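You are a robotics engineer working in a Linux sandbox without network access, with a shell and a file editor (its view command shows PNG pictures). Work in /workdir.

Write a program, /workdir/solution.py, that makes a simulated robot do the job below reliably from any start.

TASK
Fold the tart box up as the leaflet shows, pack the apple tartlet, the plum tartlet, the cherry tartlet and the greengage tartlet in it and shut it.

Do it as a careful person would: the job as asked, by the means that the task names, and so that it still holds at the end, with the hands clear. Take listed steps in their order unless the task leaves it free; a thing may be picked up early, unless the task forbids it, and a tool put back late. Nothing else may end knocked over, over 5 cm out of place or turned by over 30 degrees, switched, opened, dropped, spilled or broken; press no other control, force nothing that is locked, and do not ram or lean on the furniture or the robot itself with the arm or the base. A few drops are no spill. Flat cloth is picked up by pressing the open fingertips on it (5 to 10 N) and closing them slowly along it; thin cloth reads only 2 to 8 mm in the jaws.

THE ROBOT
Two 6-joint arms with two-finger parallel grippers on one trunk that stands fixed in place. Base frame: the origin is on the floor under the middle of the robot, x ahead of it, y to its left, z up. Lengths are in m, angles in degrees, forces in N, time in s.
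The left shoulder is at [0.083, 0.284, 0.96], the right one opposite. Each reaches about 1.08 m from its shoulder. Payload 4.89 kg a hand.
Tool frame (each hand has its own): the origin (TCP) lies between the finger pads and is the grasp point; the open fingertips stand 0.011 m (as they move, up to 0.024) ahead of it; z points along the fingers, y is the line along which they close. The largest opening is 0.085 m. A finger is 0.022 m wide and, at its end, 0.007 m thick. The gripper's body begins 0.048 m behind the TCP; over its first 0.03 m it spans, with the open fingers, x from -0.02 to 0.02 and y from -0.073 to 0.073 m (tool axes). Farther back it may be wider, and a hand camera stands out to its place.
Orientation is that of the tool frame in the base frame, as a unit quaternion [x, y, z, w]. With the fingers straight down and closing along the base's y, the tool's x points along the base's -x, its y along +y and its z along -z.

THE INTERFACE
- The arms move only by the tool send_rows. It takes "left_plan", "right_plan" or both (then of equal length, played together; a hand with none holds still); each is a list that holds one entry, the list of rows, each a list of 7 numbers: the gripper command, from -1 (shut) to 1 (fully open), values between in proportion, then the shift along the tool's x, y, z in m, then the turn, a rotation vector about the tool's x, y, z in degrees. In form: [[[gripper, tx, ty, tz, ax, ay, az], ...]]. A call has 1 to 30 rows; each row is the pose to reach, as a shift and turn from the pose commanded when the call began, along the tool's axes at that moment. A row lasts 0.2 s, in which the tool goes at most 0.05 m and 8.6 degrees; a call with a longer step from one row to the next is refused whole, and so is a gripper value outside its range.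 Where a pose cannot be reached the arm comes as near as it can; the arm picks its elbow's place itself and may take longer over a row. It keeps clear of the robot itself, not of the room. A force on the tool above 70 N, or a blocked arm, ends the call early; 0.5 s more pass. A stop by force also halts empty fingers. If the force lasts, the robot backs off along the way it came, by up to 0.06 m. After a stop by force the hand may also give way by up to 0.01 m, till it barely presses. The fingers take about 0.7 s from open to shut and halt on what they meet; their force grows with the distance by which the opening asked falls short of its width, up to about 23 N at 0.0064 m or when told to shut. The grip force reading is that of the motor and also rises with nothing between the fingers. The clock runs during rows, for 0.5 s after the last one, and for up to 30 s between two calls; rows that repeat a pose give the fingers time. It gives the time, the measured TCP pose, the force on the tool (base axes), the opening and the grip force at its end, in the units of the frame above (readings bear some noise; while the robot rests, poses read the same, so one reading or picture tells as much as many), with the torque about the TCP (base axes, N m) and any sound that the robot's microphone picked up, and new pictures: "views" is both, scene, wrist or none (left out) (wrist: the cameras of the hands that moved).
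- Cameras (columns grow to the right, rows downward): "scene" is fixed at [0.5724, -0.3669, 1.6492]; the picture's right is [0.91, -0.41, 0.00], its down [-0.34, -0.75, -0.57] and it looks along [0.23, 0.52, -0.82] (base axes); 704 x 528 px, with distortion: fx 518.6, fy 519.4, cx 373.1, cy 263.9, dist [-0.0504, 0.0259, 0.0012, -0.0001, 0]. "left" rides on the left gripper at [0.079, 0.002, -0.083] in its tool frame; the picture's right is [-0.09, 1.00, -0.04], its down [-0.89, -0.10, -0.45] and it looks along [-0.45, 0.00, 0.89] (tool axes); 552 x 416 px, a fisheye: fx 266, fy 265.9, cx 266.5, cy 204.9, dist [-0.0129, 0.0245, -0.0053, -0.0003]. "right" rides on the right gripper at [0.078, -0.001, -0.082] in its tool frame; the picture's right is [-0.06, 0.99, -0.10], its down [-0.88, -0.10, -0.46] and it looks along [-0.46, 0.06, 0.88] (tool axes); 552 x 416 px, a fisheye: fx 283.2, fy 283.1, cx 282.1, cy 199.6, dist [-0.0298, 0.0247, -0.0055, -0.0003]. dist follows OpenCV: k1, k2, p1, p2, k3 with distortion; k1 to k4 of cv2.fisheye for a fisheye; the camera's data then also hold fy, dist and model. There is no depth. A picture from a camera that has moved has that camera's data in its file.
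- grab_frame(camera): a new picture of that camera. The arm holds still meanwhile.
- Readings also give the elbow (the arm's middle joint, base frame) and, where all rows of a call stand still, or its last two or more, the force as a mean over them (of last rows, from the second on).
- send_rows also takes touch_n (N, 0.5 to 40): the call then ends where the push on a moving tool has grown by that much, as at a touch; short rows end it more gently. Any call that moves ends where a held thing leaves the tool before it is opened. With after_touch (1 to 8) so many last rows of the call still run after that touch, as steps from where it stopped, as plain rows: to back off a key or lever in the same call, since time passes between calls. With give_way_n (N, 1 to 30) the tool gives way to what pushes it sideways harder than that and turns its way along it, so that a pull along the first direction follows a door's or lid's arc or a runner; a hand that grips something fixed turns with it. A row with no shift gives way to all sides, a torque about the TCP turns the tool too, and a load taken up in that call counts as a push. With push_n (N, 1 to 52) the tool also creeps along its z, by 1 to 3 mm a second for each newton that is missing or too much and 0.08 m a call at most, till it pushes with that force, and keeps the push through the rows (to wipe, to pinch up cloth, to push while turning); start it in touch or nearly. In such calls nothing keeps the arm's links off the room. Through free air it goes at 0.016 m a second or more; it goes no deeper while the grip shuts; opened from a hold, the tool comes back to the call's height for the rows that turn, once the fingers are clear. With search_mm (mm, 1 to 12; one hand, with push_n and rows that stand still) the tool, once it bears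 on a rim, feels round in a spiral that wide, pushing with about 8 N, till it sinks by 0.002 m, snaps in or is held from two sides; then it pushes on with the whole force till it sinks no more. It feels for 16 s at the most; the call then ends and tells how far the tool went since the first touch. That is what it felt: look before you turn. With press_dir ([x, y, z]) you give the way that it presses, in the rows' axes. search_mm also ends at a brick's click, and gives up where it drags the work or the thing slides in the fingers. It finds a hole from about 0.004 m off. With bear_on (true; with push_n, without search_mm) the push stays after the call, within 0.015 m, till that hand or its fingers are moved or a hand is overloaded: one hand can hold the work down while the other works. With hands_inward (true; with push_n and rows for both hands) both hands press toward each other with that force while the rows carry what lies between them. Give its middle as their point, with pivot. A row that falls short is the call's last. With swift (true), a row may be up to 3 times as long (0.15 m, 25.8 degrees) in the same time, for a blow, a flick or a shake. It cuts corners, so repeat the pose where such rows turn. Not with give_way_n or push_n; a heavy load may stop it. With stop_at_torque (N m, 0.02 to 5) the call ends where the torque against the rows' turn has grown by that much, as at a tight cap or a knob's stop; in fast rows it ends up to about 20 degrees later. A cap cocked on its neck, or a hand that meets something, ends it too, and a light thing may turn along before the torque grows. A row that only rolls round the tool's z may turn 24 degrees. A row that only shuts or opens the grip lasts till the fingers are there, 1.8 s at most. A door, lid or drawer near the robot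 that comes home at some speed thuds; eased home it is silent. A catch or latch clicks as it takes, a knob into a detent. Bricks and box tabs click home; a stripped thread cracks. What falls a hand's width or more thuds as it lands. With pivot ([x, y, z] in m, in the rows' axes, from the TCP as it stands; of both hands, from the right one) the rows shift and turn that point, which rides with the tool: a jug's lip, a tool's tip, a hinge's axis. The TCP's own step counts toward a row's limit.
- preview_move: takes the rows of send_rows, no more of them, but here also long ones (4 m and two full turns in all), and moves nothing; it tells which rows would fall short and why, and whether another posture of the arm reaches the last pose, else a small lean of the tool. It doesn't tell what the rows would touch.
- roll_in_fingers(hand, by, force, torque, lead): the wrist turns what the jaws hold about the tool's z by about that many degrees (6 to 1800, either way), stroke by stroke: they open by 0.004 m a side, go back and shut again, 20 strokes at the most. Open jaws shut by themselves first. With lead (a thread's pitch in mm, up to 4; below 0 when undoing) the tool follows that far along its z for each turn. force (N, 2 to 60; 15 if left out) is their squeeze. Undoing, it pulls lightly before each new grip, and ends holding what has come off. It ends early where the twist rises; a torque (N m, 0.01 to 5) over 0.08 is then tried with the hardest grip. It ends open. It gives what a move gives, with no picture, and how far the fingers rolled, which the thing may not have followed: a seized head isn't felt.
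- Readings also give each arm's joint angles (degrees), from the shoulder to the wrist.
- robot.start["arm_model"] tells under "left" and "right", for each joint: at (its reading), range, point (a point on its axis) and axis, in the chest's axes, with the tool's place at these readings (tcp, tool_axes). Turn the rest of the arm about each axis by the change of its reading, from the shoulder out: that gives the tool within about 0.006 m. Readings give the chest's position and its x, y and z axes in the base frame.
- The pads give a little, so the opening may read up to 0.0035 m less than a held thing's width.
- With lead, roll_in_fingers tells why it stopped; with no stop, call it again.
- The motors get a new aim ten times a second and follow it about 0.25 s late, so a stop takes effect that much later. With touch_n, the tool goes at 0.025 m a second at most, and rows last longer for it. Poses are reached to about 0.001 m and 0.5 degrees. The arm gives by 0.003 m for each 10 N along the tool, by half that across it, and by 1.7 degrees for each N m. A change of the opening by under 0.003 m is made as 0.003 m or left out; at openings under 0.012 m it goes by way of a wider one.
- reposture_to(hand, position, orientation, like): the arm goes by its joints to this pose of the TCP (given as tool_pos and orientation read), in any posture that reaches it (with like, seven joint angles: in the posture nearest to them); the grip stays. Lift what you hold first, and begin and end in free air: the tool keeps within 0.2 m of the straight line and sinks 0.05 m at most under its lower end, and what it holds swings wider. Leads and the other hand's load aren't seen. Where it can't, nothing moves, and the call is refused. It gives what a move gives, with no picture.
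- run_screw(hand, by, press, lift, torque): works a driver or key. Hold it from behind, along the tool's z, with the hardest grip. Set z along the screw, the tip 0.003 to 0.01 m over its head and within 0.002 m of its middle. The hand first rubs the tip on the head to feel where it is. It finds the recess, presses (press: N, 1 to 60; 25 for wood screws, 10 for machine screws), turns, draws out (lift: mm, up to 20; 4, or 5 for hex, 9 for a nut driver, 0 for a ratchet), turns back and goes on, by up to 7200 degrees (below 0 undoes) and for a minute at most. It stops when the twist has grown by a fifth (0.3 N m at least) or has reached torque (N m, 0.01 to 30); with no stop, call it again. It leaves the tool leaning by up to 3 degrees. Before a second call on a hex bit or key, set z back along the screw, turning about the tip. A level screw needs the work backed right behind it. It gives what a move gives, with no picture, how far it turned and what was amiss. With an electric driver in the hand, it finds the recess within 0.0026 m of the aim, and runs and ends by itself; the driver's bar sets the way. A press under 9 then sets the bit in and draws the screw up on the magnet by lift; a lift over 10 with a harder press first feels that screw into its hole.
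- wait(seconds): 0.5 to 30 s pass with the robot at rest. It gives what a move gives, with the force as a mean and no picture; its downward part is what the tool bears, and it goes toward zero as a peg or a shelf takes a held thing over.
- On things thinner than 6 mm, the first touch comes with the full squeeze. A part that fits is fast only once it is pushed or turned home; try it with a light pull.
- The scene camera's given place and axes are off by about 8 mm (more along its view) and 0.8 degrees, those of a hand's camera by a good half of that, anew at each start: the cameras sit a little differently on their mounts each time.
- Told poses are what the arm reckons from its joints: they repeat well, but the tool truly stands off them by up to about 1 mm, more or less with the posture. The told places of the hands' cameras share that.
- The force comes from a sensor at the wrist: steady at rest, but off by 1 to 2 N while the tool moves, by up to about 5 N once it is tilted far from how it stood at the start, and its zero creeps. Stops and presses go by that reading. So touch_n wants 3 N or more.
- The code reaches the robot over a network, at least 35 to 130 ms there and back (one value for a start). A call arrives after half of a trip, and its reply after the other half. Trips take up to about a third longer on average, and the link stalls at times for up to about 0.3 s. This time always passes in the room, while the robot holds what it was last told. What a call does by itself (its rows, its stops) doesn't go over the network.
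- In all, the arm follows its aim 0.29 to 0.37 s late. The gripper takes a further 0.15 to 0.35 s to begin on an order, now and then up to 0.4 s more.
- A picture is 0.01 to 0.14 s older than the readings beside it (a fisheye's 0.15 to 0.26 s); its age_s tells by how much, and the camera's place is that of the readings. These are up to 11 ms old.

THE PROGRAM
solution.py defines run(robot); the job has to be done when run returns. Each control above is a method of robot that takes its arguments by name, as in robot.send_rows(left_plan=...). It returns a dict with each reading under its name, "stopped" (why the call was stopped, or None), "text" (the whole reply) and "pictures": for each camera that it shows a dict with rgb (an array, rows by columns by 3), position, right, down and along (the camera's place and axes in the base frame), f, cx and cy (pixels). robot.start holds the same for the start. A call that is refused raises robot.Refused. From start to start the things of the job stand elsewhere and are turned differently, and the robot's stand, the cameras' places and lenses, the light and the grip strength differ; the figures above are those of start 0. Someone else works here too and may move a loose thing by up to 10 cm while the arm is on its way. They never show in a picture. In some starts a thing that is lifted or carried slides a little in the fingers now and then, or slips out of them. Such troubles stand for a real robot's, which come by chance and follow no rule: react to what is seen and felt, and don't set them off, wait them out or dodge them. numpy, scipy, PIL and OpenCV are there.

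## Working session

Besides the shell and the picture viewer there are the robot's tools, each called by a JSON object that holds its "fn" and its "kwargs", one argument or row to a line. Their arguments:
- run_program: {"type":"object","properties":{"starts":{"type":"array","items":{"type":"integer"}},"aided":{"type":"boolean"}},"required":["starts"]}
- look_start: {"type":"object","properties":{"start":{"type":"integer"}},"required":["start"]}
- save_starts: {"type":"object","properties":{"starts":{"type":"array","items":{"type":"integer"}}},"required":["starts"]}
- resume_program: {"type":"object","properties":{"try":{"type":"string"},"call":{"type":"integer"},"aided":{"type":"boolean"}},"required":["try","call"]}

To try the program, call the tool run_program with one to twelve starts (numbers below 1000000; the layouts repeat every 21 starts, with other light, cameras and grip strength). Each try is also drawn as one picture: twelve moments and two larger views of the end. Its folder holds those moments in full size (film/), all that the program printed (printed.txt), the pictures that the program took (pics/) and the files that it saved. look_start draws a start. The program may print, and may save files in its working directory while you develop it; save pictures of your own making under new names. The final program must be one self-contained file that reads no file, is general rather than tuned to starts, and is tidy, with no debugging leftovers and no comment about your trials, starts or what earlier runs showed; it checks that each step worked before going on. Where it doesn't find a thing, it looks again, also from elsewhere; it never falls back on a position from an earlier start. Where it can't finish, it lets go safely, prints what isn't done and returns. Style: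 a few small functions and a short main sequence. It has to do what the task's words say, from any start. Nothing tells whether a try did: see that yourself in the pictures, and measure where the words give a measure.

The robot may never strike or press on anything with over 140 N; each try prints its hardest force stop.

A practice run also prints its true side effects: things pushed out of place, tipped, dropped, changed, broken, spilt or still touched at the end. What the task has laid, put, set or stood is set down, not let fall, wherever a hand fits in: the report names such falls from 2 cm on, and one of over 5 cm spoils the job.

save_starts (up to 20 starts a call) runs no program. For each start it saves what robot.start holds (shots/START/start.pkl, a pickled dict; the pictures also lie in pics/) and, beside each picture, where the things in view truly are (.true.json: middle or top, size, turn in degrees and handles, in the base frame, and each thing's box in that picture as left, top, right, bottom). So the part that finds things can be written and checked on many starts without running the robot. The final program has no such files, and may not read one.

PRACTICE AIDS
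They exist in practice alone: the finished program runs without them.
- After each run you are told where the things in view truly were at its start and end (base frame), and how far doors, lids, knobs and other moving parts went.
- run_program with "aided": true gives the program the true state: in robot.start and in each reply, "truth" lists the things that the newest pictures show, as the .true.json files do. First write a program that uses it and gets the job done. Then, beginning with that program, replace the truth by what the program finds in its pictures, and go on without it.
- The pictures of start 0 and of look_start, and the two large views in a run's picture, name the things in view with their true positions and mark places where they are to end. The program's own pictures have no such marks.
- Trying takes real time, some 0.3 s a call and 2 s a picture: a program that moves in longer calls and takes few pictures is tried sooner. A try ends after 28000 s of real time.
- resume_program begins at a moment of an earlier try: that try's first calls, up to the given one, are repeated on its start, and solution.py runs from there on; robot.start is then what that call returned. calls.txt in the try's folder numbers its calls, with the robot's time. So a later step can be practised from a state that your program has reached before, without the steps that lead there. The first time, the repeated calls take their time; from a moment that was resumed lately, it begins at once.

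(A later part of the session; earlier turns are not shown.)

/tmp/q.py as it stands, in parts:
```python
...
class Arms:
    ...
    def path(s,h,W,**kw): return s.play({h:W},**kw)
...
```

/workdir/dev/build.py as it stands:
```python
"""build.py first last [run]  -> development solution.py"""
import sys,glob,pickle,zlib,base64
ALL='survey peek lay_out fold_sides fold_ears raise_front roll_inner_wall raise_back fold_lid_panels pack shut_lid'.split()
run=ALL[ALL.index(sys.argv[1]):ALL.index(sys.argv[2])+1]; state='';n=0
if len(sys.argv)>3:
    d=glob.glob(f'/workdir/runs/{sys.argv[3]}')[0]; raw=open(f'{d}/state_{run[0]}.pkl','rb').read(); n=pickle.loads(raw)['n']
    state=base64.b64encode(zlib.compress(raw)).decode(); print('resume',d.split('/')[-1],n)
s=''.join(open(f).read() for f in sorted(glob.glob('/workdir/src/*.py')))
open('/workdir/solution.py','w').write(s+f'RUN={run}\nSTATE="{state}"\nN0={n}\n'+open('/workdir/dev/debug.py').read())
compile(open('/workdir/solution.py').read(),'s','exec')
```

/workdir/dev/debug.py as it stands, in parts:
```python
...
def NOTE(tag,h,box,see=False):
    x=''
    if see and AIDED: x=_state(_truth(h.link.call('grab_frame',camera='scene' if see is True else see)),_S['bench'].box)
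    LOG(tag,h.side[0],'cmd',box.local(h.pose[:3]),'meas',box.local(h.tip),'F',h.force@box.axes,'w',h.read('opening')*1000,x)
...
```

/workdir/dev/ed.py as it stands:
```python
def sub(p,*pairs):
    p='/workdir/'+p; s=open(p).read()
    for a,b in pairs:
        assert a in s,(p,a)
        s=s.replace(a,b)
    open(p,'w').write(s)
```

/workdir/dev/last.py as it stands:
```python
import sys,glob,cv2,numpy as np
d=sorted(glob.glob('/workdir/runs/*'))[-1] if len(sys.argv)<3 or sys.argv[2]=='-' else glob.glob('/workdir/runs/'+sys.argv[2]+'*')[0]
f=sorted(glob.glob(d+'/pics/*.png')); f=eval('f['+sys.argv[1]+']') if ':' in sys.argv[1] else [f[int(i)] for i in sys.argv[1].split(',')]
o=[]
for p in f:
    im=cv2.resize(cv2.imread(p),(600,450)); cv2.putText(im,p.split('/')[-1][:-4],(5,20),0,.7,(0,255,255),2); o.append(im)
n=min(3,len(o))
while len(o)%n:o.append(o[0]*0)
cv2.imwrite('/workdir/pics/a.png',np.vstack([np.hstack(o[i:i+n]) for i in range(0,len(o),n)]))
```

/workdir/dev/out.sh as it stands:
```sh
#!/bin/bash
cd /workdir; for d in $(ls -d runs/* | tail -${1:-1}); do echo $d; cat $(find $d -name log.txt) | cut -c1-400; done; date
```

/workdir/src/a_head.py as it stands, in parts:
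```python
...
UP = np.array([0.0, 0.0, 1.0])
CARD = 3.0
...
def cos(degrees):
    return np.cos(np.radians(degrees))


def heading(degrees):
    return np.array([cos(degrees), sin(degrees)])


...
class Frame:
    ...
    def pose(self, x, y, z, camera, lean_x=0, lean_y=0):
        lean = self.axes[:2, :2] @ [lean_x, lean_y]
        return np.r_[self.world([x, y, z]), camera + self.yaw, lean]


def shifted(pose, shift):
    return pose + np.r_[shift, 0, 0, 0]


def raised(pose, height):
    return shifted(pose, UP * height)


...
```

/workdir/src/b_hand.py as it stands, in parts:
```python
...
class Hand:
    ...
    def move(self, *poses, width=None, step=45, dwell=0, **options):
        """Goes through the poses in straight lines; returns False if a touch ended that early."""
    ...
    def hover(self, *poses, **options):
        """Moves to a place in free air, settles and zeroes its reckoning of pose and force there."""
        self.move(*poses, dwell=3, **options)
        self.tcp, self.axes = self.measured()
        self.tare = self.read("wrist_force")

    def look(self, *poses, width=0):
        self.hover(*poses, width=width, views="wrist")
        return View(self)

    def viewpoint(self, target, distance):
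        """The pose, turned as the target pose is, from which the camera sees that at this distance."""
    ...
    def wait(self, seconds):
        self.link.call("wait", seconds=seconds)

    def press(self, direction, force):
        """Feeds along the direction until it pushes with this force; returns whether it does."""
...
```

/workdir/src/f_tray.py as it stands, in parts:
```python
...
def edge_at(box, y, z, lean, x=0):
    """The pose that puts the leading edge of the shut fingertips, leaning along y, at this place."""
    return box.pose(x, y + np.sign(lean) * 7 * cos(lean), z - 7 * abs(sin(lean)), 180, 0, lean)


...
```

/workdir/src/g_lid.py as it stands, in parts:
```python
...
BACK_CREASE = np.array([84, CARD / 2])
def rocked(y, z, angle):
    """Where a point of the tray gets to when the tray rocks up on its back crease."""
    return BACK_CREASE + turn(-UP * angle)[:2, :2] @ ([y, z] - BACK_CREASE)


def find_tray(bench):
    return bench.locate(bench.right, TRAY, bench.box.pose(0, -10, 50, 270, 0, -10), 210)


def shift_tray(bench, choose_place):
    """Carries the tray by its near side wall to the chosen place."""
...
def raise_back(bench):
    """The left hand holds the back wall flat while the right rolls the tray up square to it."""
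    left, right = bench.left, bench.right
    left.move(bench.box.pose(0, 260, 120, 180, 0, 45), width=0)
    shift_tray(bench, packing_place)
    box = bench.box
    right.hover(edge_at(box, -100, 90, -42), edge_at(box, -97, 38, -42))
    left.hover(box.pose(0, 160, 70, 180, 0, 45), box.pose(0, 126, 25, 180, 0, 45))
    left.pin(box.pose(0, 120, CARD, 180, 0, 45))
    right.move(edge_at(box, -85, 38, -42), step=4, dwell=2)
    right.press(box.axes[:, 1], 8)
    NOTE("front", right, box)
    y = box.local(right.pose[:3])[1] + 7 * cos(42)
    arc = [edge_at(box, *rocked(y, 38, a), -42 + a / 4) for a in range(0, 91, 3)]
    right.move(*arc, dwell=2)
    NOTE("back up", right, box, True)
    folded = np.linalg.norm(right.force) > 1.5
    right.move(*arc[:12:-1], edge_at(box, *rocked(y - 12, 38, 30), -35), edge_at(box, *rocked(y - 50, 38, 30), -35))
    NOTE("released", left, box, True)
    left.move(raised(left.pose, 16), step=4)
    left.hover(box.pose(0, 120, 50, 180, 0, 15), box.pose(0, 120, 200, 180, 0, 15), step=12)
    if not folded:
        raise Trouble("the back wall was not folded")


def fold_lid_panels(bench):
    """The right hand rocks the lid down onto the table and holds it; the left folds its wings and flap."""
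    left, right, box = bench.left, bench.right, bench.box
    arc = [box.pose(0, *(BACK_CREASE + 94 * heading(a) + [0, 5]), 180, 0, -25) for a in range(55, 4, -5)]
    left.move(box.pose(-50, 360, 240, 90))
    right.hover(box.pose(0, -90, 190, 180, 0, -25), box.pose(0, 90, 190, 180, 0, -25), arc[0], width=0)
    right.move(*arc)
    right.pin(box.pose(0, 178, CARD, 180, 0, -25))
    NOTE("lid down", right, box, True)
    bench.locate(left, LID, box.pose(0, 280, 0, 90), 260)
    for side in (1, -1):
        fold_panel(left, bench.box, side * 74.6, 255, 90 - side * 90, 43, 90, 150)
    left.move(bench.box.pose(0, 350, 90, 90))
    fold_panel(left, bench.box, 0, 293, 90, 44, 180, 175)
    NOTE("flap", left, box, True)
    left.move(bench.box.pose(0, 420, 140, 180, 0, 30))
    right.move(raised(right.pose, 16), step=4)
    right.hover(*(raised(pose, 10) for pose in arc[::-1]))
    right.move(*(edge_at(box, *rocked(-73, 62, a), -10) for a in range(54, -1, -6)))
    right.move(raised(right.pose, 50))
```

```bash
cd /workdir && python - <<'E'
import sys; sys.path.insert(0,'dev')
from ed import sub
sub('src/g_lid.py',
('''def find_tray(bench):''','''def against(box, point, facing, lean):
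    """The pose in which the shut fingers touch, at this y and z, a face that is turned this way."""
    return box.pose(0, *(point + 7 * abs(cos(facing + lean)) * heading(facing)), 180, 0, lean)


def find_tray(bench):'''),
('right.press(box.axes[:, 1], 8)','right.press(box.axes[:, 1], 5)'),
('''    arc = [edge_at(box, *rocked(y, 38, a), -42 + a / 4) for a in range(0, 91, 3)]
''','''    arc = [against(box, rocked(y, 38, a), 180 - a, -42 + a / 4) for a in range(0, 91, 3)]
'''),
('''    right.move(*(edge_at(box, *rocked(-73, 62, a), -10) for a in range(54, -1, -6)))
    right.move(raised(right.pose, 50))
''','''    right.move(*(edge_at(box, *rocked(-73, 62, a), -10) for a in range(54, -1, -6)))
    NOTE("tray down", right, box, True)
    right.press(-UP, 45)
    NOTE("repressed", right, box, True)
    right.move(raised(right.pose, 50))


def on_lid(box, back, lid, gap=0):
    """The pose that touches the outside of the lid, at these angles of the back wall and of the lid."""
    angle = back + lid
    point = BACK_CREASE + 51 * heading(back) + 130 * heading(angle) + (CARD / 2 + gap) * heading(angle - 90)
    return against(box, point, angle - 90, np.interp(angle, [60, 180], [60, 30]))


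def shut_lid(bench):
    """The right hand backs the front wall while the left swings the lid over and presses it home."""
    left, right = bench.left, bench.right
    shift_tray(bench, resting_place)
    box = bench.box
    right.hover(edge_at(box, -110, 90, -42), edge_at(box, -105, 40, -42), width=0)
    right.move(edge_at(box, -86, 40, -42), step=8)
    start = shifted(on_lid(box, 25, 0, 5), 50 * box.axes[:, 1])
    left.hover(raised(start, 100), start, width=0)
    left.move(*(on_lid(box, back, 0) for back in range(25, 90, 8)))
    NOTE("upright", left, box, True)
    for lids in ((10, 20, 30, 40), (50, 60), (70, 78), (84, 88, 92)):
        left.move(*(on_lid(box, 89, lid) for lid in lids), step=10, dwell=2)
        NOTE("closing", left, box, True)
        NOTE("closing", right, box)
    left.wait(5)
    left.move(raised(left.pose, 30), step=8)
    left.move(raised(left.pose, 100))
    right.move(edge_at(box, -130, 50, -42), edge_at(box, -140, 120, -42))
    right.look(right.viewpoint(box.pose(0, -30, 50, 270, 0, -40), 220))
    left.look(left.viewpoint(box.pose(0, 0, 50, 90, 0, 20), 260))
'''))
open('src/h_pack.py','w').write('''
def pack(bench):
    pass
''')
E
python dev/build.py raise_back shut_lid 039_start0
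```

```text
resume 039_start0 152
```

{"fn": "resume_program", "kwargs": {
  "try": "039_start0",
  "call": 152,
  "aided": true
}}

```text
start 0: the program ran to its end; ended at 627 s after 112 calls; force stops 0; side effects: none; picture: runs/041_start0/film.png
truly, at the start (base frame, m): tart box middle [0.833, 0.425, 0.74], turned -178.0 degrees; apple tartlet middle [0.957, -0.135, 0.761], turned -59.0 degrees; tart box inside top [0.833, 0.424, 0.742], turned -178.0 degrees; plum tartlet middle [0.842, -0.204, 0.761], turned -137.0 degrees; cherry tartlet middle [0.939, -0.214, 0.761], turned 58.0 degrees; greengage tartlet middle [0.892, -0.118, 0.761], turned -175.0 degrees; tart box right side middle [0.728, 0.422, 0.74], turned to -0.0 degrees (shut 90.0, open 0.0); tart box right back ear middle [0.731, 0.313, 0.74], turned to 0.0 degrees (shut 90.0, open 0.0); tart box right front ear middle [0.725, 0.532, 0.74], turned to -0.0 degrees (shut 90.0, open 0.0); tart box back wall middle [0.836, 0.315, 0.74], turned to -0.0 degrees (shut 90.0, open 0.0); tart box right lid wing middle [0.744, 0.205, 0.74], turned to 0.0 degrees (shut 90.0, open 0.0); tart box front wall middle [0.83, 0.535, 0.74], turned to -0.0 degrees (shut 90.0, open 0.0); tart box wall top middle [0.829, 0.564, 0.74], turned to -0.0 degrees (shut 90.0, open 0.0); tart box lid middle [0.839, 0.211, 0.74], turned to 0.0 degrees (shut 90.0, open 0.0); tart box inner wall middle [0.828, 0.592, 0.74], turned to 0.0 degrees (shut 90.0, open 0.0); tart box left side middle [0.937, 0.428, 0.74], turned to -0.0 degrees (shut 90.0, open 0.0)
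truly, at the end (base frame, m): apple tartlet middle [0.957, -0.135, 0.761], turned -59.0 degrees; plum tartlet middle [0.842, -0.204, 0.761], turned -137.0 degrees; cherry tartlet middle [0.939, -0.214, 0.761], turned 58.0 degrees; greengage tartlet middle [0.892, -0.118, 0.761], turned -175.0 degrees; tart box wall top middle [0.777, 0.009, 0.792], turned to 88.1 degrees (shut 90.0, open 0.0); tart box lid flap middle [0.777, 0.021, 0.771], turned to 102.9 degrees (shut 90.0, open 0.0); tart box inner wall middle [0.777, 0.013, 0.766], turned to 91.0 degrees (shut 90.0, open 0.0); tart box front wall middle [0.777, 0.006, 0.766], turned to 89.4 degrees (shut 90.0, open 0.0); tart box lid middle [0.776, 0.095, 0.791], turned to 89.7 degrees (shut 90.0, open 0.0); tart box left lid wing middle [0.7, 0.09, 0.771], turned to 87.9 degrees (shut 90.0, open 0.0); tart box right lid wing middle [0.851, 0.093, 0.771], turned to 87.8 degrees (shut 90.0, open 0.0); tart box left side middle [0.696, 0.089, 0.766], turned to 89.5 degrees (shut 90.0, open 0.0); tart box right side middle [0.855, 0.092, 0.766], turned to 89.2 degrees (shut 90.0, open 0.0); tart box back wall middle [0.774, 0.174, 0.766], turned to 90.5 degrees (shut 90.0, open 0.0); pastry board middle [0.915, -0.159, 0.745], turned -30.0 degrees
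truly, parts that move: tart box right side turns from 90 (shut) to 0 (open) degrees: -0 at the start, -0 to 89.2 on the way, 89.2 at the end; tart box right back ear turns from 90 (shut) to 0 (open) degrees: 0 at the start, 0 to 90 on the way, 90 at the end; tart box right front ear turns from 90 (shut) to 0 (open) degrees: -0 at the start, -0 to -0 on the way, -0 at the end; tart box back wall turns from 90 (shut) to 0 (open) degrees: -0 at the start, -0.2 to 90.5 on the way, 90.5 at the end; tart box right lid wing turns from 90 (shut) to 0 (open) degrees: 0 at the start, 0 to 143 on the way, 87.8 at the end; tart box front wall turns from 90 (shut) to 0 (open) degrees: -0 at the start, -0 to 90.5 on the way, 89.4 at the end; tart box wall top turns from 90 (shut) to 0 (open) degrees: -0 at the start, -0 to 88.7 on the way, 88.1 at the end; tart box lid turns from 90 (shut) to 0 (open) degrees: 0 at the start, -1 to 89.7 on the way, 89.7 at the end
```

```bash
cd /workdir && dev/out.sh | grep -v -E " (down|edge|lifted|over) l"
```

```text
runs/041_start0
#154 394s locate [742.8 172.8 738.7] -2.7 moved [ 1.  -7.7] -0.4 share 0.79 true [ 0.1  1.5 -0.2] 0.2 tilt 0 IW=94 LBE=86 LS=89 RBE=80 RS=89 WT=86
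#157 400s pinch r cmd [-79.  12.  32.] meas [-78.9  12.   32.4] F [-0.6  1.2  0.6] w 3.2 
#161 408s locate [745.8  92.  738.7] 1.0 moved [ 0.7 -0.8] 0.0 share 0.93 true [ 0.1  2.2 -0.2] -0.1 tilt 0 FW=90 IW=94 LBE=86 LFE=90 LS=90 RBE=80 RS=89 WT=86
#170 426s front r cmd [  0.  -85.7  33.3] meas [ -0.1 -87.4  33.3] F [-1.6 -4.5  0.8] w 0.0 
#173 434s back up r cmd [ -0.  120.5 168.3] meas [  0.6 120.4 172.3] F [ 0.7 -0.6  5. ] w 0.0 true [-0.2 86.1 83.8] -0.3 tilt 90 BW=90 FW=90 IW=104 LBE=90 LFE=90 LS=90 RBE=90 RS=88 WT=75
#175 438s released l cmd [  0.2 120.5   6.5] meas [  0.3 120.5   6.5] F [ 0.6  0.3 40.3] w 0.0 true [ 0.5 15.  44.8] -0.0 tilt 32 BW=32 FW=90 IW=104 LBE=85 LFE=90 RBE=83 WT=75
#178 445s == done raise_back true [ 0.5 14.4 43.8] 0.0 tilt 31 BW=32 FW=90 IW=104 LBE=85 LFE=90 LS=90 RBE=83 RS=88 WT=75
#185 459s lid down r cmd [  0.3 178.6   3.8] meas [  0.3 178.6   3.8] F [ 2.7  2.9 37.7] w 0.0 true [ 0.5 14.4 43.8] 0.0 tilt 31 BW=31 IW=104 LBE=85 LS=90 RBE=83 RS=88
#186 462s locate [746.   94.  738.7] 1.1 moved [0.3 2. ] 0.0 share 1.0 true [ 0.2 12.3 43.8] 0.0 tilt 31 BW=31 IW=104 LBE=85 LS=90 RBE=83 RS=88
#220 551s flap l cmd [  0.1 299.2  87.4] meas [  1.1 299.1  87.9] F [-0.5  0.4 -0.4] w 0.0 true [ 0.2 11.7 43.8] 0.0 tilt 31 BW=31 IW=104 LBE=85 LLW=84 LS=90 LF=103 RBE=83 RLW=84 RS=88
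#225 560s tray down r cmd [  0.  -79.9  60.8] meas [ -0.1 -79.8  61. ] F [-0.9 -0.4  0.2] w 0.0 true [-0.8 -1.8 -0.2] -0.0 tilt 0 BW=27 FW=90 IW=104 LBE=85 LS=90 LF=103 RBE=82 RS=88 WT=75
#233 569s repressed r cmd [  0.  -79.9  29.9] meas [ -0.2 -78.3  54. ] F [-11.8  -3.2  44.4] w 0.0 true [-0.8 -1.8 -0.2] -0.0 tilt 0 BW=25 FW=90 IW=91 LBE=85 LS=90 LF=103 RBE=82 RS=89 WT=89
#235 570s == done fold_lid_panels true [-0.6 -1.8 -0.2] -0.0 tilt 0 BW=25 FW=89 IW=91 LBE=85 LS=90 LF=103 RBE=82 RS=89 WT=88
#236 570s == done pack true [-0.6 -1.8 -0.2] -0.0 tilt 0 BW=25 FW=89 IW=91 LBE=85 LS=90 LF=103 RBE=82 RS=89 WT=88
#237 574s locate [745.6  90.2 738.7] 1.3 moved [-0.5 -3.8] 0.2 share 0.93 true [-0.1  2.  -0.2] -0.2 tilt 0 BW=25 FW=89 IW=91 LBE=85 LS=90 LF=103 RBE=82 RLW=84 RS=89 WT=88
#240 581s pinch r cmd [-79.  12.  32.] meas [-78.8  11.8  32.1] F [-0.3  0.3 -0.3] w 3.2 
#244 588s locate [775.5  91.  738.7] 1.1 moved [0.4 0.3] 0.1 share 0.93 true [ 0.3  2.2 -0.2] -0.1 tilt 0 BW=25 FW=89 IW=91 LBE=85 LLW=84 LS=90 LF=103 RBE=82 RS=89 WT=88
#249 600s upright l cmd [  0.   93.  182.4] meas [  0.7  93.  182.5] F [-0.5  0.6  0.8] w 0.0 true [ 0.5  3.7 10.8] -0.1 tilt 8 BW=79 FW=89 IW=91 LLW=84 LS=90 L=5 LF=103 RLW=84 RS=89 WT=88
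#251 603s closing l cmd [  0.    5.  155.1] meas [  1.    5.4 155.6] F [-0.6  0.5  1.9] w 0.0 true [ 0.6  5.4 13.8] -0.1 tilt 9 BW=90 FW=90 IW=91 LLW=84 LS=90 L=36 LF=103 RLW=84 RS=89 WT=88
#251 603s closing r cmd [ -0.  -91.2  35.3] meas [  0.1 -91.3  35.9] F [ 0.2 -1.5  0. ] w 0.0 
#253 606s closing l cmd [ -0.  -25.3 121.4] meas [  1.1 -25.1 122.1] F [-0.7  1.3  3.5] w 0.0 true [ 0.6  6.4 14.8] -0.1 tilt 10 BW=90 FW=89 IW=91 LLW=88 LS=90 L=60 LF=103 RLW=87 RS=89 WT=88
#253 606s closing r cmd [ -0.  -91.2  35.3] meas [  0.1 -91.2  35.9] F [-0.1 -0.4 -0.3] w 0.0 
#255 608s closing l cmd [  0.  -40.9  85.6] meas [  1.2 -40.5  86.9] F [-1.2  0.5  2.9] w 0.0 true [ 0.3 -0.8 -0.2] -0.1 tilt 0 BW=90 FW=89 IW=91 LLW=88 LS=90 L=76 LF=103 RLW=88 RS=89 WT=88
#255 608s closing r cmd [ -0.  -91.2  35.3] meas [  0.1 -91.2  35.9] F [-0.5 -0.8 -0.1] w 0.0 
#257 610s closing l cmd [ -0.  -45.2  55.3] meas [  1.5 -44.6  56.2] F [-1.5 -0.1  4.3] w 0.0 true [ 0.3 -0.8 -0.2] -0.1 tilt 0 BW=90 FW=89 IW=91 LLW=88 LS=90 L=90 LF=103 RLW=88 RS=89 WT=88
#257 610s closing r cmd [ -0.  -91.2  35.3] meas [  0.1 -91.2  35.9] F [-0.  -0.9  0.3] w 0.0 
#264 627s == done shut_lid BW=90 FW=89 IW=91 LLW=88 LS=90 L=90 LF=103 RLW=88 RS=89 WT=88
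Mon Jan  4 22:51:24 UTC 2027
```

```bash
cd /workdir && python dev/last.py "-3:" && python dev/build.py survey shut_lid
```

```text
(no output)
```

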